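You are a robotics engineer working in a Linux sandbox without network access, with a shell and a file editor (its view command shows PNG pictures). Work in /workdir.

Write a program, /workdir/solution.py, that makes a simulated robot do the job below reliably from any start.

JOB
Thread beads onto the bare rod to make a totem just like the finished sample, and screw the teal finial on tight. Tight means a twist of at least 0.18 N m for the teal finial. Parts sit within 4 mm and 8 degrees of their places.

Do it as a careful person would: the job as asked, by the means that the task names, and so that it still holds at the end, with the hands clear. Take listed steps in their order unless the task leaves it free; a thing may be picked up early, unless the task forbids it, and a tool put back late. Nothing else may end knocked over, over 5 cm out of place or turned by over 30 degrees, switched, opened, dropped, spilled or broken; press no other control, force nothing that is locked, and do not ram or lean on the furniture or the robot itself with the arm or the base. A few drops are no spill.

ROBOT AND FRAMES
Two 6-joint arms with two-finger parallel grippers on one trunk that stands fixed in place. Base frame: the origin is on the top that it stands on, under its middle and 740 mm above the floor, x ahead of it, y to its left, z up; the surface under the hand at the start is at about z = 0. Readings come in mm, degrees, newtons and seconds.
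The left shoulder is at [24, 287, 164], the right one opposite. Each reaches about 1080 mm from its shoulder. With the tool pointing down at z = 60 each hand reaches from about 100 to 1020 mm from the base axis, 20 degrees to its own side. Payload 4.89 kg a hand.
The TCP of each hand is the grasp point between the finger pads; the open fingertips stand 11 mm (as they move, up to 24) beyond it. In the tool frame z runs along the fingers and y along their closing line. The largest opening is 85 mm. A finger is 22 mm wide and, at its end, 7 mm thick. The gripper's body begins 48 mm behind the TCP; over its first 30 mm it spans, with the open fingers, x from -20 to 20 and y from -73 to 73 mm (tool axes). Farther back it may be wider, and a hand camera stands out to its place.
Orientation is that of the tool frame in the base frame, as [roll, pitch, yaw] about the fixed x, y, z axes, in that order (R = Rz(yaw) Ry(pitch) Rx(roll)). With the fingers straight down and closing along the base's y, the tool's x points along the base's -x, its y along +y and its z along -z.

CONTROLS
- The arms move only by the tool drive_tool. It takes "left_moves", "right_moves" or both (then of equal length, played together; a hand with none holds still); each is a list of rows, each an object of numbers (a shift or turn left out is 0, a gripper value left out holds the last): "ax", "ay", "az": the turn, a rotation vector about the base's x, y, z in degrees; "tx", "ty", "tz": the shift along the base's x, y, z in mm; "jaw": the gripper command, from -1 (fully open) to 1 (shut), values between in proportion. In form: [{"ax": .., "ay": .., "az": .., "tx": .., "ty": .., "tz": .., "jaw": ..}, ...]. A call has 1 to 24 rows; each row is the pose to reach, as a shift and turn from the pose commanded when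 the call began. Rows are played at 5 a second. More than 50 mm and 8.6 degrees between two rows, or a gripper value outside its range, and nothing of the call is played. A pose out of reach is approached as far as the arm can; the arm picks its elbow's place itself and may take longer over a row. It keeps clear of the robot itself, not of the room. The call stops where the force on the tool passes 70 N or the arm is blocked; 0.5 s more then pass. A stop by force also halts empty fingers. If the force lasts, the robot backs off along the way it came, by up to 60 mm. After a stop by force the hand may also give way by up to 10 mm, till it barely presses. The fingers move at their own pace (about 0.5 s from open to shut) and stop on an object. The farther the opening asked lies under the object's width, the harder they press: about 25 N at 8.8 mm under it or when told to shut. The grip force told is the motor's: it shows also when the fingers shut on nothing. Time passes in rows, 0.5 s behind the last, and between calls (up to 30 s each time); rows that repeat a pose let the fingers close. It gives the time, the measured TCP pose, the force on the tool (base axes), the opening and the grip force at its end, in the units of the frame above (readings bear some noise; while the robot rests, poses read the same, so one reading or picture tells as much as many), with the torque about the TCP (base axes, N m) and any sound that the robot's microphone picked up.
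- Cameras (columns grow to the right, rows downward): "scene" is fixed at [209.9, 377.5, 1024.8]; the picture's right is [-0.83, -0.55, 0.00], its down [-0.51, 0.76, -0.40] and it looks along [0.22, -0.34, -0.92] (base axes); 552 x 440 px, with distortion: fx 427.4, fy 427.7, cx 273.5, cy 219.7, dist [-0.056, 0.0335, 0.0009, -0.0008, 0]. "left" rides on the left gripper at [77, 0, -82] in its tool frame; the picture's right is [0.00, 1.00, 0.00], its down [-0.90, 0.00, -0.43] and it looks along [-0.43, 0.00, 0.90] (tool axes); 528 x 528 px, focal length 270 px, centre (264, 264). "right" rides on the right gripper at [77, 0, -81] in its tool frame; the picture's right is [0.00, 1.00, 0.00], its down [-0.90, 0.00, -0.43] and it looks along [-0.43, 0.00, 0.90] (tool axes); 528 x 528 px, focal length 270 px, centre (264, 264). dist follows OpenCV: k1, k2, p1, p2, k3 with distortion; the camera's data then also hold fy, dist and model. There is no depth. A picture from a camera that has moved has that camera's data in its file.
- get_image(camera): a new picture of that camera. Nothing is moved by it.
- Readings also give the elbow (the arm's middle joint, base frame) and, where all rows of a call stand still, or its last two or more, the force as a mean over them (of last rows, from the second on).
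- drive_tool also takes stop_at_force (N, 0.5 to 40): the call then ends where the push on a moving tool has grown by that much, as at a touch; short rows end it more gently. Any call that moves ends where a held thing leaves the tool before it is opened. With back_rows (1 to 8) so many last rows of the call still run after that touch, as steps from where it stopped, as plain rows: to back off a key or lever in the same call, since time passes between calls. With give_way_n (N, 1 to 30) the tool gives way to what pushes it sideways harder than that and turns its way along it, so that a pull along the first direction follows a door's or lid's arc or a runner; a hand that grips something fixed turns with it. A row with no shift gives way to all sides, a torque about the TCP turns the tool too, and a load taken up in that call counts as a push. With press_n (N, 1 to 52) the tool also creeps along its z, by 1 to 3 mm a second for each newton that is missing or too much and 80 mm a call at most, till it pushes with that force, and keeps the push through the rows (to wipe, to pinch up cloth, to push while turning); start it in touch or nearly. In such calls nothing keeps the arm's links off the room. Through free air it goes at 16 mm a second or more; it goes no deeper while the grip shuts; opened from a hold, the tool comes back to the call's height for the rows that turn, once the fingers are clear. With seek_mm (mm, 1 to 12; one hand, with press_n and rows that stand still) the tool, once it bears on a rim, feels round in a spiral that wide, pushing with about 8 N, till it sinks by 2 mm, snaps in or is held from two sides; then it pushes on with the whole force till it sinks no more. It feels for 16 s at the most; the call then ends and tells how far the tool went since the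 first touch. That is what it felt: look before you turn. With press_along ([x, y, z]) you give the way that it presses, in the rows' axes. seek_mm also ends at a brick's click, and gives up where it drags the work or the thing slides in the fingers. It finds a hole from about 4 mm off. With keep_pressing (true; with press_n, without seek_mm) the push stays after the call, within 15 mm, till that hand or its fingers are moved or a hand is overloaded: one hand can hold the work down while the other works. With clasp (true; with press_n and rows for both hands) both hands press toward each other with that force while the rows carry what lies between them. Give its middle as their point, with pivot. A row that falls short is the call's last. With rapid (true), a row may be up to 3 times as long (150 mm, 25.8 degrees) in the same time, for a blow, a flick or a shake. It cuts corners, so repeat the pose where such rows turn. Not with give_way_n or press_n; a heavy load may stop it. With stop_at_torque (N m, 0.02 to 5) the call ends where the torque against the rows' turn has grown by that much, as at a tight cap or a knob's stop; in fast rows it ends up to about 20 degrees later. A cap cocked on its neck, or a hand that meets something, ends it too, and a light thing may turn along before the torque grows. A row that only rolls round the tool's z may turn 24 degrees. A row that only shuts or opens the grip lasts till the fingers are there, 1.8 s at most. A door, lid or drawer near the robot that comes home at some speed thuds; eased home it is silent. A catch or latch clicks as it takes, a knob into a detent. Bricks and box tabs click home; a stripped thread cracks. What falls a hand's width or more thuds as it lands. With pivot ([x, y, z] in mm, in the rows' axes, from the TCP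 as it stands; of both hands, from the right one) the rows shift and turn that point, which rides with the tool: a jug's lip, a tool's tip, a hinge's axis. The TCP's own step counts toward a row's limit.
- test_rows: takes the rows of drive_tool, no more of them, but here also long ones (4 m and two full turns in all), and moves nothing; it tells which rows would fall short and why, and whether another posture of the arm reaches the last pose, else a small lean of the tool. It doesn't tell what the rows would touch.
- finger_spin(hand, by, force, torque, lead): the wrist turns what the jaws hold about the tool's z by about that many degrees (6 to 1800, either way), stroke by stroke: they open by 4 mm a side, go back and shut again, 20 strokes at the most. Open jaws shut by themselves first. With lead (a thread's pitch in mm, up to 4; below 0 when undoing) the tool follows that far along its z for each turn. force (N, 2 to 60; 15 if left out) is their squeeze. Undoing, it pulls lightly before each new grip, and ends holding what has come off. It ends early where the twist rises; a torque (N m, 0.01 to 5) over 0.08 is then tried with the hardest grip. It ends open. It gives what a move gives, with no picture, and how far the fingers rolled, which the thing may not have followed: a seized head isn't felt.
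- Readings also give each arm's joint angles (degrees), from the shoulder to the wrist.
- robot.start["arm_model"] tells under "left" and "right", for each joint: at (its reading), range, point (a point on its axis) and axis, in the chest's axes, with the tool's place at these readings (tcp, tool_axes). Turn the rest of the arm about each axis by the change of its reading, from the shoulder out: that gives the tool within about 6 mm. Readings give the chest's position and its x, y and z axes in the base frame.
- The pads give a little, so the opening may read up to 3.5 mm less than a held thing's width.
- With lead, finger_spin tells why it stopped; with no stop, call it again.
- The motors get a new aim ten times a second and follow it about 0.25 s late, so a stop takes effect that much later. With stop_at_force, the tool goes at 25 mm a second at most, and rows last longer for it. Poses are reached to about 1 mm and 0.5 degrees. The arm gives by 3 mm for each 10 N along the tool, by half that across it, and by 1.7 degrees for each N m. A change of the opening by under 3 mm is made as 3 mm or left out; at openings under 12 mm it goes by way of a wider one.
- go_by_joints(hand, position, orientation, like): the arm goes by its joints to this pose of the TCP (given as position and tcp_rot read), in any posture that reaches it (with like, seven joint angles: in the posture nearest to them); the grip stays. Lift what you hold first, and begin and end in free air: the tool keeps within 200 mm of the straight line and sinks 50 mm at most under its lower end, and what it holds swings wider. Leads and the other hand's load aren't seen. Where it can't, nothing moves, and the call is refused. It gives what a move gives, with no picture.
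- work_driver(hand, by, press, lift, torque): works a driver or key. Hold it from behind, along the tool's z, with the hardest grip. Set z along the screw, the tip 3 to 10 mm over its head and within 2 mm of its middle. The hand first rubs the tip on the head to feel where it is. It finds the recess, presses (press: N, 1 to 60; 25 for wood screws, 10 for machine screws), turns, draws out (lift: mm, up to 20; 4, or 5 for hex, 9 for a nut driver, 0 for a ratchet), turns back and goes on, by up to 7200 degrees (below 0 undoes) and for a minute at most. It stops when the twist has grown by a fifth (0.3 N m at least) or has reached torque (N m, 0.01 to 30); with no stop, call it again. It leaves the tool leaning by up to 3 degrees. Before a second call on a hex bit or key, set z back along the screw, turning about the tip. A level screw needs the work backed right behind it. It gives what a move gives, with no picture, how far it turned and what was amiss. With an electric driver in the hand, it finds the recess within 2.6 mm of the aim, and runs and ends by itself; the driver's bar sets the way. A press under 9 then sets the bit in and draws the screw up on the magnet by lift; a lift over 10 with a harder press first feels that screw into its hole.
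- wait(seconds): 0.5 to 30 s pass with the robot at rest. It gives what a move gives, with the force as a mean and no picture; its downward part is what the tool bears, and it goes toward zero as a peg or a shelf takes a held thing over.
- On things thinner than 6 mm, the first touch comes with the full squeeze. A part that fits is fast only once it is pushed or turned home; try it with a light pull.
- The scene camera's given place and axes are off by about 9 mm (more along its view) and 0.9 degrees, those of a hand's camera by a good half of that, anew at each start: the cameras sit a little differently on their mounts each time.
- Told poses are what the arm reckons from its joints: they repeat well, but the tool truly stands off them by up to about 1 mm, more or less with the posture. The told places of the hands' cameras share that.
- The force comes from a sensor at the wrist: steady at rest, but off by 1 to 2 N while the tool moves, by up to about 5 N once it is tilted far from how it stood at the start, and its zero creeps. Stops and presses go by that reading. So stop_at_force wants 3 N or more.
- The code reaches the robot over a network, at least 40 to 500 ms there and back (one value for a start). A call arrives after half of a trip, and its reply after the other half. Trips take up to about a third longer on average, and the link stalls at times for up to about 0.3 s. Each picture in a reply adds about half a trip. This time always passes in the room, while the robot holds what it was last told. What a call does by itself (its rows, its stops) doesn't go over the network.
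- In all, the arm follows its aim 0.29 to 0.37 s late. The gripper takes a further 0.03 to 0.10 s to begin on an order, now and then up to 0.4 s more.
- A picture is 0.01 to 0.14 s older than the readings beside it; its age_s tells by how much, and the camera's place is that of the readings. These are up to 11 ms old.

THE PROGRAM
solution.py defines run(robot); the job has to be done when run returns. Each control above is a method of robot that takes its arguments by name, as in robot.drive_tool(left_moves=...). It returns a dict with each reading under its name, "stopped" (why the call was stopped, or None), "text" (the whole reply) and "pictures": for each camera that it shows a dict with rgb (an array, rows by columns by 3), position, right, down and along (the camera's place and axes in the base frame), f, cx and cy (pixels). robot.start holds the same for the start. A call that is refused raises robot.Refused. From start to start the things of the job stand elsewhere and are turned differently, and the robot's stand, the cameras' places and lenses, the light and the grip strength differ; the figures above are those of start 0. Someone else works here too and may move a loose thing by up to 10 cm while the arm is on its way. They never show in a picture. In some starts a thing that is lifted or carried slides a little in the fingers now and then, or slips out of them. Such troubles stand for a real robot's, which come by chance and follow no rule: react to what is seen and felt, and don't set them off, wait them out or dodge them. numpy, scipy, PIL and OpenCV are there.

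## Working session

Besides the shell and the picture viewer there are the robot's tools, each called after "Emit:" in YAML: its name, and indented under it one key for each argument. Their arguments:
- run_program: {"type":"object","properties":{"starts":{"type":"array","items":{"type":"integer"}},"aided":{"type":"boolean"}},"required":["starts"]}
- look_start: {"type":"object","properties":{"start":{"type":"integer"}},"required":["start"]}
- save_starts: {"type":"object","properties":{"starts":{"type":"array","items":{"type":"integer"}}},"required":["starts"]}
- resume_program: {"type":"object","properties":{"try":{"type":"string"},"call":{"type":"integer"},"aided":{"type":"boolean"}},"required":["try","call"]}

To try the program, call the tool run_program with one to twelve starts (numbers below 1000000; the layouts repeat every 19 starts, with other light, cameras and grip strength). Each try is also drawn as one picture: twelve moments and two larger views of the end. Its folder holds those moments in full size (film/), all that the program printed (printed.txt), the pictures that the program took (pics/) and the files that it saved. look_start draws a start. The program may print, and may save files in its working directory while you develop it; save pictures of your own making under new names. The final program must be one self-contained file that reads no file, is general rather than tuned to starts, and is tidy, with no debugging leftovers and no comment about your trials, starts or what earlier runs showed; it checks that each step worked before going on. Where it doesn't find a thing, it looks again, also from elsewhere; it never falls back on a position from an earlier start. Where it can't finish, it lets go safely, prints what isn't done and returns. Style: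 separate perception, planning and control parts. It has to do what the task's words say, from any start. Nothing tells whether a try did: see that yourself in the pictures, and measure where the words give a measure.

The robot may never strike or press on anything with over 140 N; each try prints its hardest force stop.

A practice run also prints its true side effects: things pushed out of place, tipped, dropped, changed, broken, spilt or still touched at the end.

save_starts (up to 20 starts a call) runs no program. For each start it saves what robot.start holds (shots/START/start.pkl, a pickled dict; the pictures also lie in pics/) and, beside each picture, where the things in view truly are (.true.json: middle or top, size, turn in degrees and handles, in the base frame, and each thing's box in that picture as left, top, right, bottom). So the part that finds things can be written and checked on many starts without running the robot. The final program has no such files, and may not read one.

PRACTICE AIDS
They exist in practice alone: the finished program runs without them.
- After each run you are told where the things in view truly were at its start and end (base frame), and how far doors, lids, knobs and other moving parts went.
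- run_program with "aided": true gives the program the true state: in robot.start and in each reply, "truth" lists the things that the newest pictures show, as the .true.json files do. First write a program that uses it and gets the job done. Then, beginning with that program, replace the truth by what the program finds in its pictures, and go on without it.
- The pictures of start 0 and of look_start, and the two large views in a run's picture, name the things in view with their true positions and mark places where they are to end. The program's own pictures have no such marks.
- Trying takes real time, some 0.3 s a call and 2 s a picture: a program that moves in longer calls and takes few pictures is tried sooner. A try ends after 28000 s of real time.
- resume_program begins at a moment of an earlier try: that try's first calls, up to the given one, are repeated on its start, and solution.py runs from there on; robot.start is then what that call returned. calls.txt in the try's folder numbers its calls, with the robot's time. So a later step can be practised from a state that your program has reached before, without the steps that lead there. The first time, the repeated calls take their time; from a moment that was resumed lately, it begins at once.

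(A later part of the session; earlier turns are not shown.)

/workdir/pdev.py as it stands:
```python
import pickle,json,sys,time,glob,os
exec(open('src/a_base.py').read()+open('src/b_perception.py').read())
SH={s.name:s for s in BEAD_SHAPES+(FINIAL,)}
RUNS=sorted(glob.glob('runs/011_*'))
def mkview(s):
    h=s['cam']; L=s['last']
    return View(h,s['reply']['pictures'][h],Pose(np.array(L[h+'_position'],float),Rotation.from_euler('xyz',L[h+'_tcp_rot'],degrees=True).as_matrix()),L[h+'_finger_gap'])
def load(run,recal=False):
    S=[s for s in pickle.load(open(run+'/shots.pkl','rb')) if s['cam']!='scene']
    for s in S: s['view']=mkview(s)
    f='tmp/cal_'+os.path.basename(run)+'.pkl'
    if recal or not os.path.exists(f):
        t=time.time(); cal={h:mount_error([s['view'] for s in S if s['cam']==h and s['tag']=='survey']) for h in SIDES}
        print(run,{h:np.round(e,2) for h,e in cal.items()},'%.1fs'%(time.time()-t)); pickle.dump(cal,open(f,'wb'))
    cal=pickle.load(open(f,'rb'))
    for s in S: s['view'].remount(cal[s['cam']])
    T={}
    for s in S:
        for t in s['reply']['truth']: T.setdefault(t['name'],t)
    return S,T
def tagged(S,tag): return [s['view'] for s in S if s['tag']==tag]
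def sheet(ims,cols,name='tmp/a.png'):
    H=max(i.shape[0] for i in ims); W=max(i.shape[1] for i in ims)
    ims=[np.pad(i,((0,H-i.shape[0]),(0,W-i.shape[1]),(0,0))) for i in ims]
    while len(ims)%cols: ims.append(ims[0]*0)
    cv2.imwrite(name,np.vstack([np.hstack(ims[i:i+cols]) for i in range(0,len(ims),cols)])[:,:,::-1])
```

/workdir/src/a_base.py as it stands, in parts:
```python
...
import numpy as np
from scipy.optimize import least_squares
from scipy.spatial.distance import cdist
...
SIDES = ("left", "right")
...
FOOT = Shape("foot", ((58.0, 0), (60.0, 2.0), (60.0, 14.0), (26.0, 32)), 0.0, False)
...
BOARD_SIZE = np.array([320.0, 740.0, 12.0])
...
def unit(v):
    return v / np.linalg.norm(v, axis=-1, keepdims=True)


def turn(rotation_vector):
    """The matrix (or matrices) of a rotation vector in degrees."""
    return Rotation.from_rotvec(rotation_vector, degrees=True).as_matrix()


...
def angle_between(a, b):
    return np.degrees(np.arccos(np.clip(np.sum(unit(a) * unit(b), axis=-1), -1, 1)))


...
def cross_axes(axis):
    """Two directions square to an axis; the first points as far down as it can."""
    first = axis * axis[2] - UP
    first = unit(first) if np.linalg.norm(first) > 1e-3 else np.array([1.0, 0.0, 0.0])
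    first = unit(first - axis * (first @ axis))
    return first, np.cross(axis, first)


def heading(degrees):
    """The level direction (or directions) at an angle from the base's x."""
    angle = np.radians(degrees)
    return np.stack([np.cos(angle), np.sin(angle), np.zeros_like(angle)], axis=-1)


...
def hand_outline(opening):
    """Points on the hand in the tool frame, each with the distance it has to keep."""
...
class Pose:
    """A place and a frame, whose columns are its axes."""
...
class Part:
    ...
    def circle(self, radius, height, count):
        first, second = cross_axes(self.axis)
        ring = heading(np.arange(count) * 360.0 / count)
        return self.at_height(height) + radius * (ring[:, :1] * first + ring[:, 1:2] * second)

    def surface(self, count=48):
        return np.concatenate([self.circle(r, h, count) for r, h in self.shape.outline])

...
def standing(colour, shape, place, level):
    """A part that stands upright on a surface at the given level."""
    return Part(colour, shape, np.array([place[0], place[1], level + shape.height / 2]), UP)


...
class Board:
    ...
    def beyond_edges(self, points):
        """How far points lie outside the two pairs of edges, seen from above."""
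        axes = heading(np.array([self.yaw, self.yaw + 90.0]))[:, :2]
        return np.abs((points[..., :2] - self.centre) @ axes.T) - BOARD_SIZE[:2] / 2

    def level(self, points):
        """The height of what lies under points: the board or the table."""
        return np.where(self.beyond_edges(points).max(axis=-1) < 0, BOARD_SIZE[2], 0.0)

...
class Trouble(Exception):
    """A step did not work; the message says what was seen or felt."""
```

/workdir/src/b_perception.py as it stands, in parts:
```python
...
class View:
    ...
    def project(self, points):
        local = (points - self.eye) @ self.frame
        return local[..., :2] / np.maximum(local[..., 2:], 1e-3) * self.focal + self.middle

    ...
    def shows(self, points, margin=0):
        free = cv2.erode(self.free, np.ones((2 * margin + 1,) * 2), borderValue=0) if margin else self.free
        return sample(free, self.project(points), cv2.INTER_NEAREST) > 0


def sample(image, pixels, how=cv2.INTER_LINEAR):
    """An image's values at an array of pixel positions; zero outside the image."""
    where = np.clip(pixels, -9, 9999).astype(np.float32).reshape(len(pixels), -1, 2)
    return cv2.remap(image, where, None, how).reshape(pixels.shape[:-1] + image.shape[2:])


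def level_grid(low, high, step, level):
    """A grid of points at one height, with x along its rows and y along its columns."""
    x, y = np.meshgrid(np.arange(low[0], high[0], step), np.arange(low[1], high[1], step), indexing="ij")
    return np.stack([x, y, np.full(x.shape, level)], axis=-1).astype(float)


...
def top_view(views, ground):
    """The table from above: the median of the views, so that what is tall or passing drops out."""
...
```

```bash
cd /workdir && grep -n -B6 -A3 SLIP runs/006_start4/printed.txt | cut -c1-420; grep -E "  over|seated" runs/006_start4/printed.txt | cut -c1-60 | paste - - 
```

```text
88-== white disc [378.  -53.   19.5]
89-  grasps 97 0.2 0.3 left merit 7.8 held [ 7.   0.  15.7] [-0.63 -0.   -0.78] z [-0.62 -0.11 -0.78]
90-  go 3 legs 43 rows 1.3s left [371.9, -63.5, 107.4] stop None F [-0.2  0.4 -1. ] gap 51.4 t 301.5 []
91-  go 1 legs 37 rows 0.0s left [382.4, -52.1, 96.5] stop None F [-0.3 -0.1 -1.2] gap 69.6 t 310.7 []
92-  down left [381.8, -51.9, 36.5] stop None F [ 0.2 -0.5 -0.3] gap 69.6 t 313.9 []
93-  shut left [381.9, -51.9, 36.7] stop None F [ 0.3 -0.2 -0.2] gap 56.0 t 315.9 []
94:SLIP the white disc has left the left hand stopped in row 7 (left hand): the held thing left the tool; the commanded pose is now the measured one 1, 0.0, 163.8]
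95-chest axes: [[1.0, -0.0001, 0.0], [0.0001, 1.0, 0.0], [0.0, 0.0, 1.0]]
96-heard: thud
97-stopped in row 7 (left hand): the held thing left the tool; the commanded pose is now the measured one
  over [365.0, 73.0, 312.0] 0 [365.0, 74.0, 155.0]	  seated [365.0, 73.0, 52.0] 0 {'name': 'totem foot', 'centr
  over [365.0, 74.0, 312.0] 0 [365.0, 74.0, 155.0]	  seated [365.0, 74.0, 66.0] 0 {'name': 'totem foot', 'centr
  over [365.0, 74.0, 317.0] 0 [365.0, 74.0, 155.0]	  seated [365.0, 74.0, 85.0] 0 {'name': 'totem foot', 'centr
  over [365.0, 73.0, 317.0] 0 [365.0, 74.0, 155.0]	  seated [365.0, 73.0, 109.0] 0 {'name': 'totem foot', 'cent
  over [365.0, 74.0, 319.0] 0 [365.0, 74.0, 155.0]	  seated [365.0, 73.0, 135.0] 0 {'name': 'totem foot', 'cent
  over [365.0, 74.0, 312.0] 0 [365.0, 74.0, 155.0]	  seated [365.0, 74.0, 157.0] 0 {'name': 'totem foot', 'cent
  over [364.0, 73.0, 312.0] 0 [365.0, 74.0, 155.0]	  seated [364.0, 74.0, 171.0] 0 {'name': 'totem foot', 'cent
  over [364.0, 74.0, 317.0] 0 [365.0, 74.0, 155.0]	  seated [365.0, 74.0, 190.0] 0 {'name': 'totem foot', 'cent
  over [364.0, 74.0, 317.0] 0 [365.0, 74.0, 155.0]	  seated [364.0, 74.0, 214.0] 0 {'name': 'totem foot', 'cent
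  over [364.0, 74.0, 318.0] 0 [365.0, 74.0, 155.0]	  seated [365.0, 74.0, 240.0] 0 {'name': 'totem foot', 'cent
```

```bash
cd /workdir && cat > t1.py <<'E'
from pdev import *
import collections
st=collections.defaultdict(list); G=level_grid((40,-660),(720,700),2.,22.)
REF=np.array([140.,120,88])
def hsv(c): 
    h=cv2.cvtColor((np.asarray(c,np.float32)/255).reshape(-1,1,3),cv2.COLOR_RGB2HSV).reshape(-1,3); h[:,0]=(h[:,0]+60)%360-60; return h
for r in RUNS:
    S,T=load(r); V=tagged(S,'survey')
    m=top_view(V,G); med=np.nanmedian(m,axis=(0,1)); m=np.nan_to_num(m*REF/med)
    inner=level_grid((150,-450),(520,450),6.,12.)
    print(r[-2:],np.round(med),[np.round((lambda c:c/c[1])(np.median(np.concatenate([sample(v.rgb,v.project(inner))[v.shows(inner)] for v in V if v.side==h]),axis=0)),2) for h in SIDES])
    for n,t in T.items():
        d=np.linalg.norm(G[...,:2]-t['centre'][:2],axis=-1)
        if n.endswith(('bead','finial')): st[n.split()[0]].append(hsv(m[(d>7)&(d<14)]))
        elif 'foot' in n: st['foot'].append(hsv(m[(d<55)]))
        elif 'shirt' in n: st['shirt'].append(hsv(m[(d<70)]))
        elif 'board' in n: st['board'].append(hsv(m[(abs(G[...,:2]-t['centre'][:2])<[150,360]).all(-1)]))
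    st['table'].append(hsv(m[(G[...,0]>120)&(G[...,0]<560)&(G[...,1]<-480)&(G[...,1]>-600)]))
for k,v in st.items():
    M=np.array([np.median(x,axis=0) for x in v]); A=np.concatenate(v)
    print(k,'medians',np.round(M.min(0),2),np.round(M.max(0),2),' pix5-95',np.round(np.percentile(A,5,axis=0),2),np.round(np.percentile(A,95,axis=0),2))
E
python3 t1.py
```

```text
19 [141. 130. 103.] [array([1.1 , 1.  , 0.82]), array([1.08, 1.  , 0.8 ])]
21 [143. 124.  96.] [array([1.14, 1.  , 0.79]), array([1.15, 1.  , 0.78])]
22 [143. 128. 102.] [array([1.09, 1.  , 0.82]), array([1.13, 1.  , 0.82])]
26 [117. 107.  81.] [array([1.08, 1.  , 0.75]), array([1.09, 1.  , 0.78])]
27 [116. 104.  80.] [array([1.12, 1.  , 0.76]), array([1.11, 1.  , 0.77])]
29 [160. 146. 116.] [array([1.13, 1.  , 0.8 ]), array([1.12, 1.  , 0.81])]
30 [124. 108.  78.] [array([1.12, 1.  , 0.74]), array([1.14, 1.  , 0.73])]
37 [120.  98.  69.] [array([1.21, 1.  , 0.71]), array([1.23, 1.  , 0.72])]
foot medians [22.06  0.47  0.35] [23.16  0.53  0.39]  pix5-95 [19.07  0.39  0.3 ] [25.52  0.59  0.45]
blue medians [214.32   0.37   0.47] [219.68   0.6    0.67]  pix5-95 [213.27   0.29   0.38] [222.12   0.64   0.69]
white medians [35.92  0.07  0.87] [49.19  0.16  1.05]  pix5-95 [33.47  0.07  0.87] [50.11  0.17  1.06]
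red medians [8.52 0.71 0.57] [10.65  0.85  0.71]  pix5-95 [7.4  0.69 0.46] [12.2   0.89  0.73]
green medians [102.21   0.36   0.43] [116.52   0.42   0.55]  pix5-95 [97.12  0.28  0.34] [121.03   0.47   0.61]
yellow medians [42.39  0.57  0.81] [46.91  0.79  1.  ]  pix5-95 [40.95  0.53  0.76] [47.8   0.83  1.01]
black medians [29.99  0.18  0.22] [36.07  0.29  0.32]  pix5-95 [26.98  0.16  0.22] [39.43  0.3   0.33]
orange medians [23.79  0.73  0.8 ] [25.49  0.82  0.89]  pix5-95 [21.48  0.63  0.78] [26.43  0.87  0.92]
teal medians [169.91   0.51   0.37] [176.41   0.67   0.51]  pix5-95 [164.15   0.38   0.35] [178.04   0.7    0.57]
shirt medians [19.22  0.61  0.51] [20.28  0.72  0.59]  pix5-95 [17.57  0.56  0.31] [21.46  0.82  0.75]
board medians [33.9   0.34  0.5 ] [36.68  0.36  0.52]  pix5-95 [24.26  0.26  0.38] [46.18  0.55  0.62]
table medians [35.24  0.38  0.5 ] [38.38  0.42  0.54]  pix5-95 [34.86  0.27  0.43] [40.68  0.45  0.58]
```

```bash
cd /workdir && cat > src/b_perception.py <<'E'
# =====================================================================================
# Perception: from pictures to the places of things
# =====================================================================================

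TABLE_COLOUR = np.array([138.0, 122.0, 93.0])
PAINTS = {"red": (160, 56, 36), "orange": (214, 118, 52), "yellow": (226, 186, 72), "green": (84, 130, 82),
          "teal": (46, 116, 112), "blue": (70, 100, 154), "white": (238, 234, 222), "black": (66, 61, 55)}
BACKDROPS = {"table": (138, 118, 82), "worn": (150, 142, 120), "board": (126, 110, 88), "shade": (88, 76, 56),
             "foot": (92, 63, 48), "cloth": (140, 80, 50)}
TABLE_CORNERS = (60, -660), (760, 700)
MAP_STEP = 2.0
BLOCK_HEIGHT = 35.0


def sample(image, pixels, how=cv2.INTER_LINEAR):
    """An image's values at an array of pixel positions; zero outside the image."""
    where = np.clip(pixels, -9, 9999).astype(np.float32).reshape(len(pixels), -1, 2)
    return cv2.remap(image, where, None, how).reshape(pixels.shape[:-1] + image.shape[2:])


def tone(rgb, lightness):
    """Colours as two log ratios, which shading leaves alone, and a weighted log brightness."""
    r, g, b = np.moveaxis(np.log(np.asarray(rgb, dtype=np.float32) + 10), -1, 0)
    return np.stack([r - g, (r + g) / 2 - b, lightness * (r + g + b) / 3], axis=-1)


def level_grid(low, high, step, level):
    """A grid of points at one height, with x along its rows and y along its columns."""
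    x, y = np.meshgrid(np.arange(low[0], high[0], step), np.arange(low[1], high[1], step), indexing="ij")
    return np.stack([x, y, np.full(x.shape, level)], axis=-1).astype(float)


def round_kernel(radius):
    return cv2.getStructuringElement(cv2.MORPH_ELLIPSE, (2 * radius + 1,) * 2)


# ---- cameras

@dataclass(eq=False)
class Calibration:
    """A hand camera's shift and turn on its mount, in its own frame, and its colour gains."""
    mount: np.ndarray
    gains: np.ndarray


class View:
    """One picture of a hand camera, with the camera's place and what the hand itself hides."""

    def __init__(self, picture, tool, opening):
        self.raw = np.ascontiguousarray(picture["rgb"])
        self.focal = picture["f"]
        self.middle = np.array([picture["cx"], picture["cy"]]) - 0.5
        axes = np.array([picture["right"], picture["down"], picture["along"]]).T
        self.told = Pose(np.array(picture["position"], dtype=float), Rotation.from_matrix(axes).as_matrix())
        self.eye, self.frame = self.told.place, self.told.frame
        self.tool, self.opening = tool, opening
        self.rgb = self.lab = None
        self.free = self.uncovered()

    def remount(self, mount):
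        self.eye = self.told.place + self.told.frame @ mount[:3]
        self.frame = self.told.frame @ turn(mount[3:])

    def correct(self, calibration):
        self.remount(calibration.mount)
        self.free = self.uncovered()
        self.rgb = (self.raw * calibration.gains).astype(np.float32)
        self.lab = cv2.cvtColor(np.minimum(cv2.GaussianBlur(self.rgb, (0, 0), 0.6) / 255, 1), cv2.COLOR_RGB2Lab)
        return self

    def uncovered(self):
        """For each pixel, how far it lies from the fingers, the palm and the picture's border."""
        mask = np.pad(np.ones(np.subtract(self.raw.shape[:2], 2), np.uint8), 1)
        outline = hand_outline(self.opening)[0]
        outline = outline[(outline[:, 2] > -75) & (outline[:, 0] > -25)]
        for group in (outline[:, 1] >= self.opening / 2, outline[:, 1] <= -self.opening / 2, outline[:, 2] < -45):
            pixels = self.project(self.tool.place + outline[group] @ self.tool.frame.T)
            cv2.fillConvexPoly(mask, cv2.convexHull(pixels.astype(np.int32)), 0)
        return cv2.distanceTransform(mask, cv2.DIST_L2, 3)

    def project(self, points):
        local = (points - self.eye) @ self.frame
        return local[..., :2] / np.maximum(local[..., 2:], 1e-3) * self.focal + self.middle

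    def rays(self, pixels):
        flat = (pixels - self.middle) / self.focal
        return unit(np.concatenate([flat, np.ones_like(flat[..., :1])], axis=-1) @ self.frame.T)

    def scale(self, point):
        """Pixels per mm at a point."""
        return self.focal / max((point - self.eye) @ self.frame[:, 2], 1e-3)

    def shows(self, points, margin=4):
        return sample(self.free, self.project(points)) > margin

    def colours(self, points):
        return sample(self.rgb, self.project(points))


def calibrate(views):
    """Sets up a camera from several views of the table: its grain gives the mount, its colour the gains."""
    ground = level_grid((40, -560), (640, 560), 1.0, BOARD_SIZE[2])
    sift, features, wood = cv2.SIFT_create(nfeatures=2000, contrastThreshold=0.01), [], []
    for view in views:
        flat, shown = sample(view.raw, view.project(ground), cv2.INTER_CUBIC), view.shows(ground, 10)
        keys, descriptors = sift.detectAndCompute(cv2.cvtColor(flat, cv2.COLOR_RGB2GRAY), shown.astype(np.uint8))
        wood.append(flat[shown][::23])
        if len(keys) > 10:
            features.append((view, ground[0, 0] + [(key.pt[1], key.pt[0], 0) for key in keys], descriptors))
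    matches = []
    for (one, spots, descriptors), (other, other_spots, other_descriptors) in itertools.combinations(features, 2):
        near = (cdist(spots, other_spots) < 45).astype(np.uint8)
        pairs = cv2.BFMatcher().knnMatch(descriptors, other_descriptors, 2, mask=near)
        good = [pair[0] for pair in pairs if len(pair) == 2 and pair[0].distance < 0.7 * pair[1].distance]
        if len(good) > 5:
            matches.append((one, one.project(spots[[match.queryIdx for match in good]]),
                            other, other.project(other_spots[[match.trainIdx for match in good]])))
    if sum(len(match[1]) for match in matches) < 100:
        raise Trouble("too little of the table was seen to set up a hand camera")

    def misses(mount):
        for view in views:
            view.remount(mount)
        return np.concatenate([unit(np.cross(one.rays(a), other.rays(b))) @ (one.eye - other.eye)
                               for one, a, other, b in matches])

    mount = np.zeros(6)
    for tolerance in (3.0, 1.0, 0.5):
        mount = least_squares(misses, mount, loss="cauchy", f_scale=tolerance).x
    gains = TABLE_COLOUR / np.median(np.concatenate(wood), axis=0)
    return Calibration(mount, gains / gains.mean())


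# ---- the table from above

class TopView:
    """The table at one height as the median of many views, so that what is tall or passing drops out."""

    def __init__(self, views, level):
        self.points = level_grid(*TABLE_CORNERS, MAP_STEP, level)
        layers = np.array([np.where(view.shows(self.points, 10)[..., None], view.colours(self.points), np.nan)
                           for view in views])
        for _ in range(2):
            ratios = (self.median(layers[:, ::4, ::4]) + 4) / (layers[:, ::4, ::4] + 4)
            layers *= np.nanmedian(ratios, axis=(1, 2), keepdims=True)
        rgb = self.median(layers)
        rgb = rgb * TABLE_COLOUR / np.nanmedian(rgb, axis=(0, 1))
        self.rgb = np.where(np.isnan(rgb), TABLE_COLOUR, rgb).astype(np.float32)

    @staticmethod
    def median(layers):
        count = np.sum(~np.isnan(layers), axis=0, keepdims=True)
        ordered = np.sort(layers, axis=0)
        middles = np.maximum((count - 1) // 2, 0), count // 2
        return np.mean([np.take_along_axis(ordered, middle, 0)[0] for middle in middles], axis=0)

    def labels(self):
        """For each cell, the name of the nearest paint or backdrop colour."""
        palette = {**PAINTS, **BACKDROPS}
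        tones = tone(cv2.GaussianBlur(self.rgb, (0, 0), 0.7), 0.6)
        nearest = cdist(tones.reshape(-1, 3), tone(list(palette.values()), 0.6)).argmin(axis=1)
        return np.array(list(palette))[nearest].reshape(tones.shape[:2])

    def near(self, place, radius):
        return np.linalg.norm(self.points[..., :2] - place[:2], axis=-1) < radius

    def best_match(self, image, template, allowed=True):
        """The score and the place at which a template fits an image of the cells best."""
        response = np.where(allowed, cv2.filter2D(image, -1, template.astype(np.float32)), -np.inf)
        cell = np.unravel_index(np.argmax(response), response.shape)
        return response[cell], self.points[cell][:2]


def step_template(outside, width):
    """Weights that compare a band inside an outline with a band outside it."""
    weights = -np.sign(outside) * (np.abs(outside) < width)
    return np.where(weights > 0, 1 / np.sum(weights > 0), weights / np.sum(weights < 0))


def find_board(views):
    """The board is greyer and darker than the table round it."""
    top = TopView(views, BOARD_SIZE[2])
    tones = tone(top.rgb, 0.25) - tone(TABLE_COLOUR, 0.25)
    dull = np.clip(-tones[..., 1] - tones[..., 2], -0.12, 0.12)
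    cells = level_grid((-300, -440), (301, 441), MAP_STEP, 0)
    found = []
    for yaw in np.arange(-20, 20.1, 0.5):
        outside = Board(np.zeros(2), yaw).beyond_edges(cells).max(axis=-1)
        found.append((*top.best_match(dull, step_template(outside, 12.0)), yaw))
    score, centre, yaw = max(found, key=lambda match: match[0])
    if score < 0.02:
        raise Trouble("the bead board was not found")
    return Board(centre, yaw)


def find_foot(views, level, allowed):
    """A dark brown foot that stands at the given level, among the places that a test allows."""
    top = TopView(views, level + FOOT.outline[2][1])
    brown = np.linalg.norm(tone(top.rgb, 0.6) - tone(BACKDROPS["foot"], 0.6), axis=-1)
    outside = np.linalg.norm(level_grid((-80, -80), (81, 81), MAP_STEP, 0), axis=-1) - FOOT.radius
    score, place = top.best_match(np.clip(1.5 - brown / 0.2, 0, 1), step_template(outside, 12.0), allowed(top.points))
    if score < 0.35:
        raise Trouble("a totem's foot was not found")
    foot = standing("brown", FOOT, place, level)
    for reach in (5.0, 3.0):
        foot, _ = fit_upright(foot, Sightings.joined([traced_edges(view, foot, reach) for view in views]))
    return foot


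def find_heaps(top, labels):
    """Large things like the heap of cloth, as a mask of cells."""
    cloth = np.isin(labels, ("cloth", "foot", "red", "orange")).astype(np.uint8)
    cloth = cv2.morphologyEx(cloth, cv2.MORPH_CLOSE, round_kernel(2))
    count, pieces, stats, _ = cv2.connectedComponentsWithStats(cloth)
    large = [i for i in range(1, count) if stats[i, cv2.CC_STAT_AREA] * MAP_STEP ** 2 > 5000]
    return binary_fill_holes(np.isin(pieces, large))


def find_patches(top, labels):
    """Patches of paint about as large as a part, as (colour, centre)."""
    patches = []
    for colour in PAINTS:
        mask = binary_fill_holes(cv2.morphologyEx((labels == colour).astype(np.uint8), cv2.MORPH_CLOSE, round_kernel(1)))
        depth = cv2.distanceTransform(mask.astype(np.uint8), cv2.DIST_L2, 5) * MAP_STEP
        while depth.max() > 8:
            cell = np.unravel_index(np.argmax(depth), depth.shape)
            own = mask & top.near(top.points[cell], depth[cell] + 6)
            if depth[cell] < 36:
                patches.append((colour, top.points[own].mean(axis=0)))
            depth[top.near(top.points[cell], 1.3 * depth[cell] + 9)] = 0
    return patches


# ---- fitting shapes to what the cameras see

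@dataclass
class Sightings:
    """Planes through camera centres that graze a part's outline or run through the mouth of its hole."""
    normals: np.ndarray
    offsets: np.ndarray
    weights: np.ndarray
    hole_seen_from: np.ndarray

    @classmethod
    def through(cls, eye, normals, weights, hole_seen_from=(0.0, 0.0, 0.0)):
        return cls(normals, normals @ eye, weights * np.ones(len(normals)), np.tile(hole_seen_from, (len(normals), 1)))

    @classmethod
    def joined(cls, several):
        return cls(*(np.concatenate(arrays) for arrays in zip(*(vars(one).values() for one in several))))

    def centre_offsets(self, shape, axes):
        """For k axes, how far along each plane's normal the part's centre would have to lie."""
        along = axes @ self.normals.T
        across = np.sqrt(np.maximum(1 - along ** 2, 0))
        outline = np.max([r * across + (h - shape.height / 2) * along for r, h in shape.outline], axis=0)
        mouth = np.sign(axes @ self.hole_seen_from.T) * (shape.height / 2 - 1.0) * along
        return self.offsets - np.where(self.hole_seen_from.any(axis=1), mouth, outline)

    def solve(self, shape, axes, tolerance, prior, stiffness):
        """For k axes: the best centres, held to a prior centre by a stiffness matrix, and their misfits."""
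        wanted = self.centre_offsets(shape, axes) - self.normals @ prior
        products = (self.normals[:, :, None] * self.normals[:, None]).reshape(-1, 9)
        misses = np.zeros_like(wanted)
        for scale in tolerance * np.array([1, 4, 2, 1, 1, 1]):
            weights = self.weights / (1 + (misses / scale) ** 2)
            system = (weights @ products).reshape(-1, 3, 3) + stiffness
            shifts = np.linalg.solve(system, ((weights * wanted) @ self.normals)[..., None])[..., 0]
            misses = shifts @ self.normals.T - wanted
        return prior + shifts, np.log1p((misses / tolerance) ** 2) @ self.weights / max(self.weights.sum(), 1e-6)


def spread_axes(around, widest, step):
    """Directions within an angle of a given one, about a step apart."""
    first, second = cross_axes(around)
    rings = [(tilt, np.arange(0, 360, 360 / max(round(360 * np.sin(np.radians(tilt)) / step), 1)))
             for tilt in np.arange(0, widest + 1e-3, step)]
    return np.concatenate([turn(tilt * (heading(angles)[:, :2] @ [first, second])) @ around for tilt, angles in rings])


def fit_upright(part, sightings, tolerance=0.6):
    """Slides a standing part over its support until it agrees with the sightings; gives it and its misfit."""
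    centres, misfits = sightings.solve(part.shape, part.axis[None], tolerance, part.centre, np.diag([1e-3, 1e-3, 1e6]))
    return replace(part, centre=centres[0]), misfits[0]


def fit_freely(part, sightings, widest=180, tolerance=1.2):
    """Finds the centre and axis of a part that agree best with the sightings; gives it and its misfit."""
    for step in (12.0, 3.0, 1.0):
        axes = spread_axes(part.axis, widest, step)
        centres, misfits = sightings.solve(part.shape, axes, tolerance, part.centre, 1e-3 * np.eye(3))
        best, widest = np.argmin(misfits), step
        part = replace(part, centre=centres[best], axis=axes[best])
    return part, misfits[best]


def patch_sightings(view, colour, centre):
    """The outline of a patch of paint in one view, and the dark mouth of a hole within it."""
    sight = unit(centre - view.eye)
    across = np.array(cross_axes(sight))
    directions, radii = heading(np.arange(0, 360, 10.0))[:, :2] @ across, np.arange(0.25, 40, 0.5)
    points = centre + directions[:, None] * radii[:, None]
    if not view.shows(points[:, 56]).all():
        return []
    lightness = 1.0 if colour in ("white", "black") else 0.1
    tones = tone(view.colours(points), lightness)
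    inside, outside = np.median(tones[:, 12:24], axis=(0, 1)), np.median(tones[:, 68:], axis=(0, 1))
    contrast, expected = inside - outside, tone(PAINTS[colour], lightness) - tone(TABLE_COLOUR, lightness)
    if contrast @ expected < 0.3 * expected @ expected or angle_between(contrast, expected) > 45:
        return []
    share = np.clip((tones - outside) @ contrast / (contrast @ contrast), 0, 0.9) - 0.45
    share[:, :14] = 0.1
    edge = median_filter(radii[np.argmax(np.cumsum(share, axis=1), axis=1)] + 0.25, 3, mode="wrap")
    reach = np.max(edge * (directions @ directions.T), axis=1)
    normals = unit(directions - sight * reach[:, None] / np.linalg.norm(centre - view.eye))
    found = [Sightings.through(view.eye, normals, 1.0)]
    cells = level_grid((-24, -24), (24.1, 24.1), 0.5, 0)[..., :2] @ across
    light = tone(view.colours(centre + cells), 1.0)[..., 2]
    hollow = cv2.GaussianBlur(light, (0, 0), 9) - cv2.GaussianBlur(light, (0, 0), 4)
    depth = np.min(reach - cells @ directions.T, axis=-1)
    cell = np.unravel_index(np.argmax(np.where(depth > 3, hollow, -1)), hollow.shape)
    if hollow[cell] > 0.13 and depth[cell] > 4:
        ray = unit(centre + cells[cell] - view.eye)
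        found.append(Sightings.through(view.eye, np.array(cross_axes(ray)), 4.0, -ray))
    return found


def silhouette(view, part, count=60):
    """Evenly spaced pixels on a part's outline, with their outward normals."""
    hull = cv2.convexHull(view.project(part.surface(72)).astype(np.float32))[:, 0].astype(float)
    sides = np.roll(hull, -1, axis=0) - hull
    lengths = np.linalg.norm(sides, axis=1)
    ends = np.cumsum(lengths)
    marks = (np.arange(count) + 0.5) / count * ends[-1]
    side = np.searchsorted(ends, marks)
    along = unit(sides[side])
    return hull[side] + along * (marks - ends[side] + lengths[side])[:, None], along[:, ::-1] * [1, -1]


def edge_strengths(view, pixels, normals, steps):
    """How sharply the colour changes across an outline, at the given steps along its normals."""
    lines = pixels[:, None] + normals[:, None] * steps[:, None]
    change = sample(view.lab, lines + 0.7 * normals[:, None]) - sample(view.lab, lines - 0.7 * normals[:, None])
    return np.linalg.norm(change * [0.6, 1, 1], axis=-1) * (sample(view.free, lines) > 3)


def traced_edges(view, part, reach):
    """The sharpest edges within some mm of where a part's outline should be."""
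    pixels, normals = silhouette(view, part)
    reach = min(max(reach * view.scale(part.centre), 1.5), 20)
    steps = np.linspace(-reach, reach, 41)
    strengths = edge_strengths(view, pixels, normals, steps)
    best = np.argmax(strengths * (1 - 0.3 * (steps / reach) ** 2), axis=1)
    strength = strengths[np.arange(len(best)), best]
    crest = np.maximum(strengths - 0.6 * strength[:, None], 0) * (np.abs(steps - steps[best, None]) < 1.6)
    pixels = pixels + normals * (crest @ steps / (crest.sum(axis=1) + 1e-9))[:, None]
    planes = unit(np.cross(view.rays(pixels + normals[:, ::-1] * [-1, 1]), view.rays(pixels)))
    weights = np.clip(strength / 8 - 0.25, 0, 1) * (best > 0) * (best < len(steps) - 1)
    return Sightings.through(view.eye, planes, weights)
E
sed -i 's/^from scipy.optimize import least_squares/from scipy.ndimage import binary_fill_holes, median_filter\nfrom scipy.optimize import least_squares, linear_sum_assignment/' src/a_base.py
python3 - <<'E'
s=open('/workdir/pdev.py').read()
s=s.replace("View(h,s['reply']","View(s['reply']").replace("mount_error(","calibrate(").replace("np.round(e,2)","np.round(e.mount,2)").replace("pickle.dump(cal,","pickle.dump({h:vars(c) for h,c in cal.items()},").replace("s['view'].remount(cal[s['cam']])","s['view'].correct(Calibration(**cal[s['cam']]))")
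s=s.replace("import pickle,json","import numpy as np; np.set_printoptions(suppress=True,linewidth=200)\nimport pickle,json")
open('/workdir/pdev.py','w').write(s)
E
rm tmp/cal_*; cat > t1.py <<'E'
from pdev import *
ims=[]; COL={**PAINTS,**BACKDROPS}
for r in RUNS:
    S,T=load(r); V=tagged(S,'survey'); t=time.time()
    b=find_board(V); f=find_foot(V,12.,lambda p:b.level(p)>0); s=find_foot(V,35.,lambda p:np.linalg.norm(p[...,:2]-f.centre[:2],axis=-1)>130)
    tb=T['bead board']
    print(r[-2:],'board',b.centre-tb['centre'][:2],b.yaw-tb['yaw']-90,'foot',np.round(f.centre[:2]-T['totem foot']['centre'][:2],1),'sample',np.round(s.centre[:2]-T['finished sample totem']['centre'][:2],1),'%.1fs'%(time.time()-t))
    top=TopView(V,22.); L=top.labels(); L[top.near(f.centre,58)|top.near(s.centre,105)]='table'
    heap=find_heaps(top,L); L2=L.copy(); L2[heap]='cloth'
    im=np.zeros(L.shape+(3,),np.uint8)
    for k,c in COL.items(): im[L==k]=c
    im[heap&(cv2.erode(heap.astype(np.uint8),np.ones((3,3)))==0)]=(255,0,255)
    P=find_patches(top,L2)
    for c,p in P: cv2.circle(im,tuple(int(x) for x in ((p[:2]-top.points[0,0,:2])/2)[::-1]),3,(255,0,255),-1)
    print('   patches',len(P))
    ims.append(im[::-1,::-1])
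sheet(ims,2)
E
python3 t1.py | grep -v runs/
```

```text
Traceback (most recent call last):
  File "/workdir/t1.py", line 5, in <module>
    b=find_board(V); f=find_foot(V,12.,lambda p:b.level(p)>0); s=find_foot(V,35.,lambda p:np.linalg.norm(p[...,:2]-f.centre[:2],axis=-1)>130)
                       ~~~~~~~~~^^^^^^^^^^^^^^^^^^^^^^^^^^^^^
  File "<string>", line 434, in find_foot
pdev.Trouble: a totem's foot was not found
```

View /workdir/tmp/a.png

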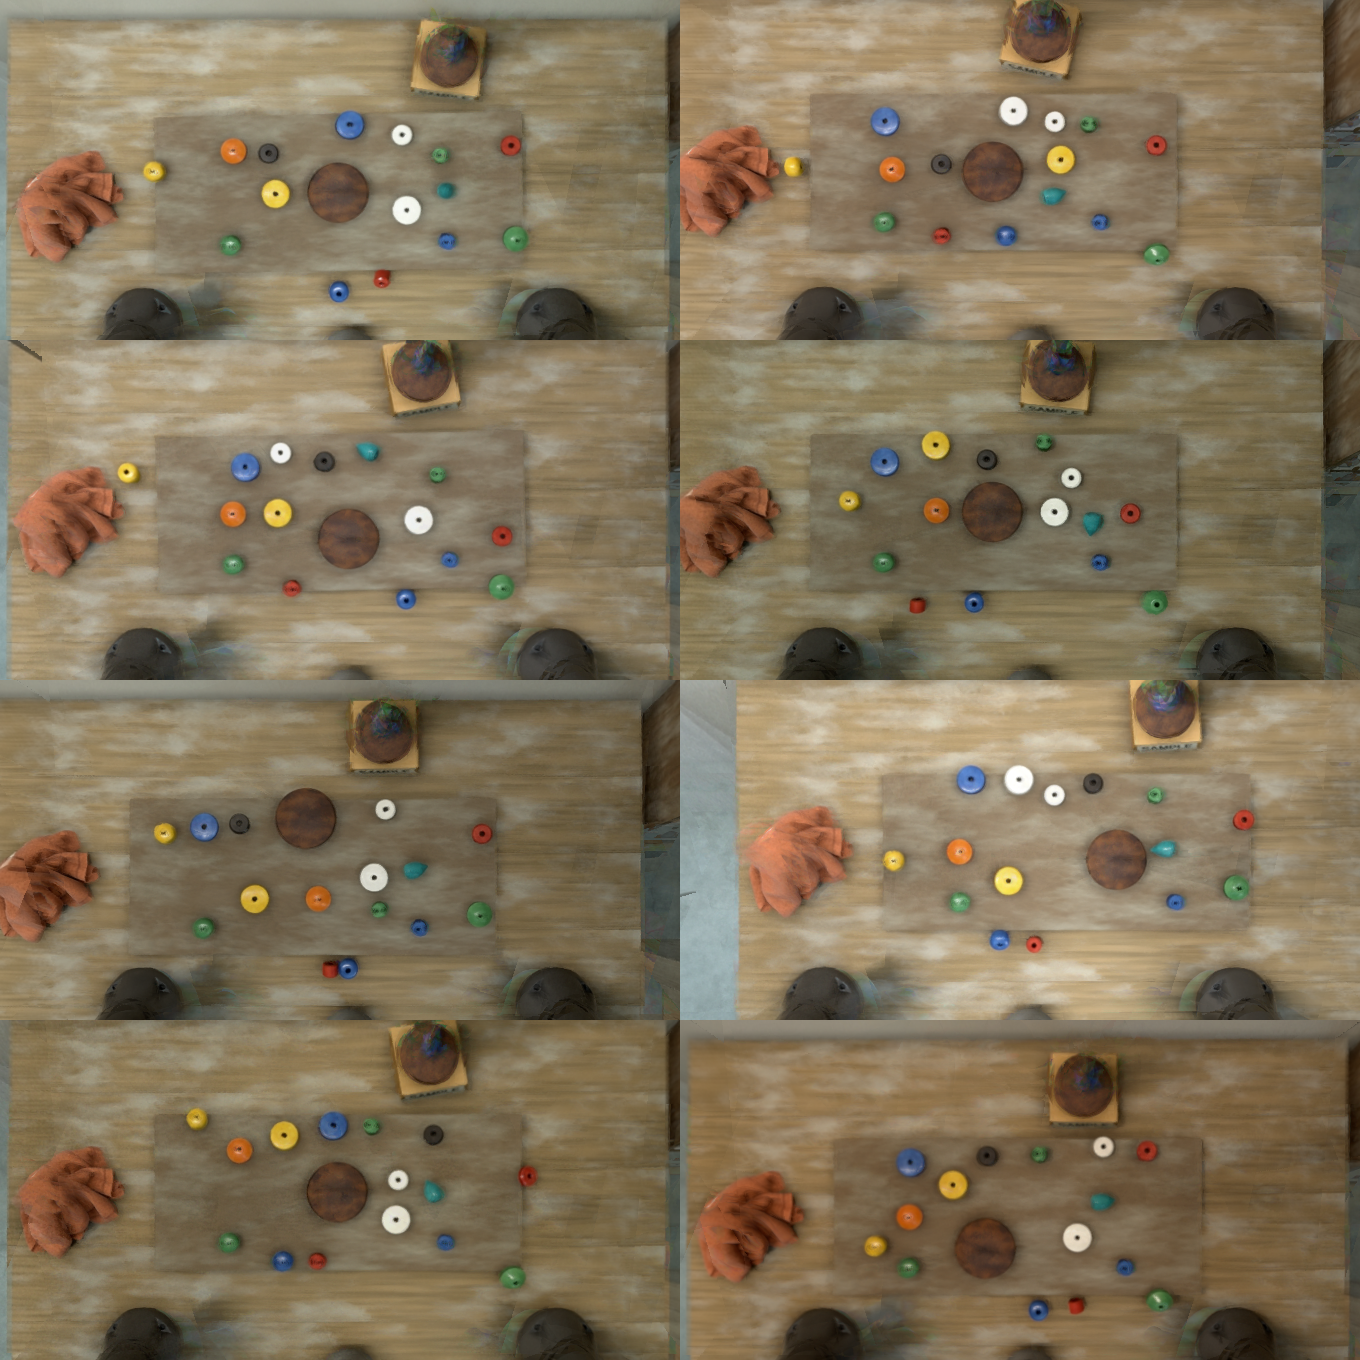

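```bash
cd /workdir && ls src tmp && cat > t2.py <<'E'
from pdev import *
r=RUNS[0]; S,T=load(r); V=tagged(S,'survey')
b=find_board(V); print(b,T['bead board']['centre'],T['bead board']['yaw'],T['totem foot']['centre'])
top=TopView(V,26.); m=top.near(np.array(T['totem foot']['centre']),50); print(np.median(top.rgb[m],axis=0))
brown=np.linalg.norm(tone(top.rgb,.6)-tone(BACKDROPS['foot'],.6),axis=-1); print(np.percentile(brown[m],[10,50,90]),np.percentile(brown[~m],[10,50,90]))
tones = tone(top.rgb, 0.25) - tone(TABLE_COLOUR, 0.25)
dull = np.clip(-tones[..., 1] - tones[..., 2], -0.12, 0.12)
sheet([np.clip(top.rgb,0,255).astype(np.uint8),np.repeat((dull*1000+128).astype(np.uint8)[...,None],3,2)],2)
E
python3 t2.py
```

```text
src:
a_base.py
b_perception.py
c_plan.py
d_hands.py

tmp:
a.png
b.png
cal.pkl
cal_011_start19.pkl
dbg.py
shots
shots.pkl
solution.py
Board(centre=array([672., 338.]), yaw=np.float64(0.0)) [334.0, 23.0, 6.0] -89.0 [334.0, 23.0, 155.0]
[98.62279  71.10623  54.802147]
[0.05807306 0.11481145 0.1776114 ] [0.29112087 0.40507065 0.57698658]
```

View /workdir/tmp/a.png

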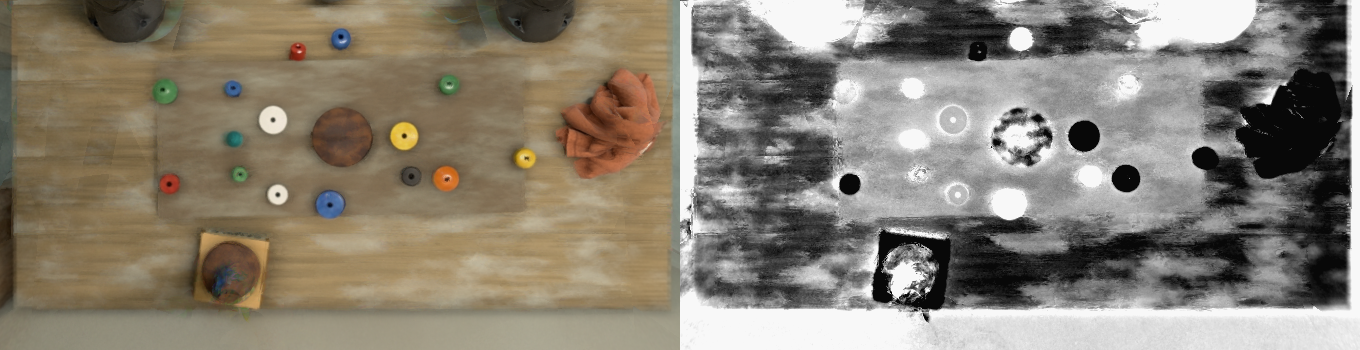

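```bash
cd /workdir && python3 - <<'E'
s=open('src/b_perception.py').read()
s=s.replace('''    """The board is greyer and darker than the table round it."""
    top = TopView(views, BOARD_SIZE[2])
    tones = tone(top.rgb, 0.25) - tone(TABLE_COLOUR, 0.25)
    dull = np.clip(-tones[..., 1] - tones[..., 2], -0.12, 0.12)
''','''    """The board is a little greyer and darker than the table round it."""
    top = TopView(views, BOARD_SIZE[2])
    tones = tone(top.rgb, 0.25) - tone(TABLE_COLOUR, 0.25)
    dull = np.interp(-tones[..., 1] - tones[..., 2], (-0.08, 0.04, 0.13, 0.2), (0, 1, 1, 0.5)).astype(np.float32)
    whole = np.all(np.abs(top.points - top.points.mean(axis=(0, 1)))[..., :2]
                   < np.ptp(TABLE_CORNERS, axis=0) / 2 - BOARD_SIZE[:2] / 2 - 40, axis=-1)
''').replace("step_template(outside, 12.0)), yaw))","step_template(outside, 12.0), whole), yaw))").replace("    if score < 0.02:","    if DEBUG: print('board score',round(score,2))\n    if score < 0.15:").replace("    if score < 0.35:","    if DEBUG: print('foot score',round(score,2))\n    if score < 0.35:")
s=s.replace('"foot": (92, 63, 48)','"foot": (96, 68, 52)')
open('src/b_perception.py','w').write(s)
s=open('pdev.py').read()
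s=s.replace("exec(open","DEBUG=True\nexec(open",1)
open('pdev.py','w').write(s)
E
python3 t1.py | grep -v runs/ | tr '\n' ' ' | sed 's/patches \([0-9]*\)/patches \1\n/g'
```

```text
board score 0.28 foot score 0.71 foot score 0.44 19 board [-2. -3.] 0.5 foot [-0.6 -0.1] sample [0.6 0.2] 3.2s    patches 26
 board score 0.38 foot score 0.71 foot score 0.48 21 board [-1. -3.] 0.0 foot [ 0.2 -1. ] sample [ 0.6 -1.2] 3.0s    patches 24
 board score 0.34 foot score 0.7 foot score 0.53 22 board [-2. -3.] 0.5 foot [-0.1 -1.1] sample [-0.5 -1. ] 3.0s    patches 24
 board score 0.34 foot score 0.56 foot score 0.42 26 board [-1. -3.] 0.0 foot [-0.3 -0.7] sample [ 0.4 -1.3] 2.7s    patches 23
 board score 0.4 foot score 0.58 foot score 0.46 27 board [-1. -1.] 0.0 foot [-1.   0.5] sample [-1.1  1.2] 2.6s    patches 21
 board score 0.35 foot score 0.69 foot score 0.42 29 board [-1. -1.] 0.0 foot [ 0.2 -0.4] sample [ 0.5 -0.4] 2.8s    patches 16
 board score 0.33 foot score 0.55 foot score 0.43 30 board [-1. -1.] 0.0 foot [-0.4 -0.4] sample [-0.3 -0.8] 2.8s    patches 28
 board score 0.4 foot score 0.26 Traceback (most recent call last):
  File "/workdir/t1.py", line 5, in <module>
    b=find_board(V); f=find_foot(V,12.,lambda p:b.level(p)>0); s=find_foot(V,35.,lambda p:np.linalg.norm(p[...,:2]-f.centre[:2],axis=-1)>130)
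                       ~~~~~~~~~^^^^^^^^^^^^^^^^^^^^^^^^^^^^^
  File "<string>", line 438, in find_foot
pdev.Trouble: a totem's foot was not found
```

View /workdir/tmp/a.png

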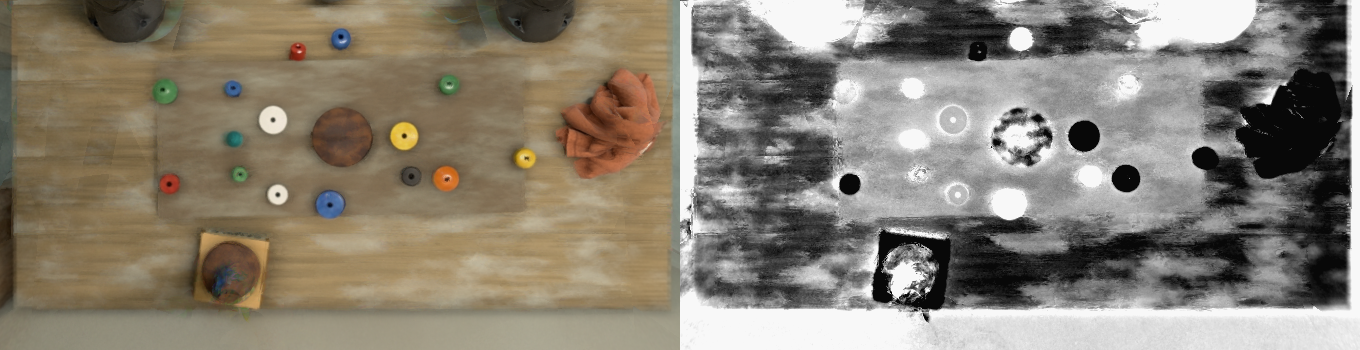

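```bash
cd /workdir && python3 - <<'E'
s=open('src/b_perception.py').read()
s=s.replace('''    brown = np.linalg.norm(tone(top.rgb, 0.6) - tone(BACKDROPS["foot"], 0.6), axis=-1)
''','''    redness = (tone(top.rgb, 1.0) - tone(TABLE_COLOUR, 1.0)) @ [1.0, -0.3, -0.12]
    brown = np.interp(redness, (0.06, 0.15, 0.29, 0.38), (0, 1, 1, 0)).astype(np.float32)
''').replace("top.best_match(np.clip(1.5 - brown / 0.2, 0, 1), ","top.best_match(brown, ")
open('src/b_perception.py','w').write(s)
E
python3 t1.py | grep -v runs/ | tr '\n' ' ' | sed 's/patches \([0-9]*\)/patches \1\n/g'; ls -la tmp/a.png
```

```text
board score 0.28 foot score 0.91 foot score 0.65 19 board [-2. -3.] 0.5 foot [-0.6 -0.1] sample [0.6 0.2] 3.0s    patches 26
 board score 0.38 foot score 0.9 foot score 0.77 21 board [-1. -3.] 0.0 foot [ 0.2 -1. ] sample [ 0.6 -1.2] 2.9s    patches 24
 board score 0.34 foot score 0.89 foot score 0.75 22 board [-2. -3.] 0.5 foot [-0.1 -1.1] sample [-0.5 -0.9] 3.0s    patches 24
 board score 0.34 foot score 0.88 foot score 0.68 26 board [-1. -3.] 0.0 foot [-0.3 -0.7] sample [ 0.4 -1.3] 2.7s    patches 23
 board score 0.4 foot score 0.91 foot score 0.73 27 board [-1. -1.] 0.0 foot [-1.   0.4] sample [-1.1  1.2] 2.7s    patches 21
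 board score 0.35 foot score 0.91 foot score 0.63 29 board [-1. -1.] 0.0 foot [ 0.2 -0.4] sample [ 0.5 -0.4] 2.7s    patches 16
 board score 0.33 foot score 0.85 foot score 0.68 30 board [-1. -1.] 0.0 foot [-0.4 -0.4] sample [-0.4 -0.9] 2.7s    patches 28
 board score 0.4 foot score 0.78 foot score 0.72 37 board [-1. -1.] 0.0 foot [-0.2  0.1] sample [ 0.4 -0.5] 2.7s    patches 46
 -rw-r--r-- 1 agent agent 358868 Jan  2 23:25 tmp/a.png
```

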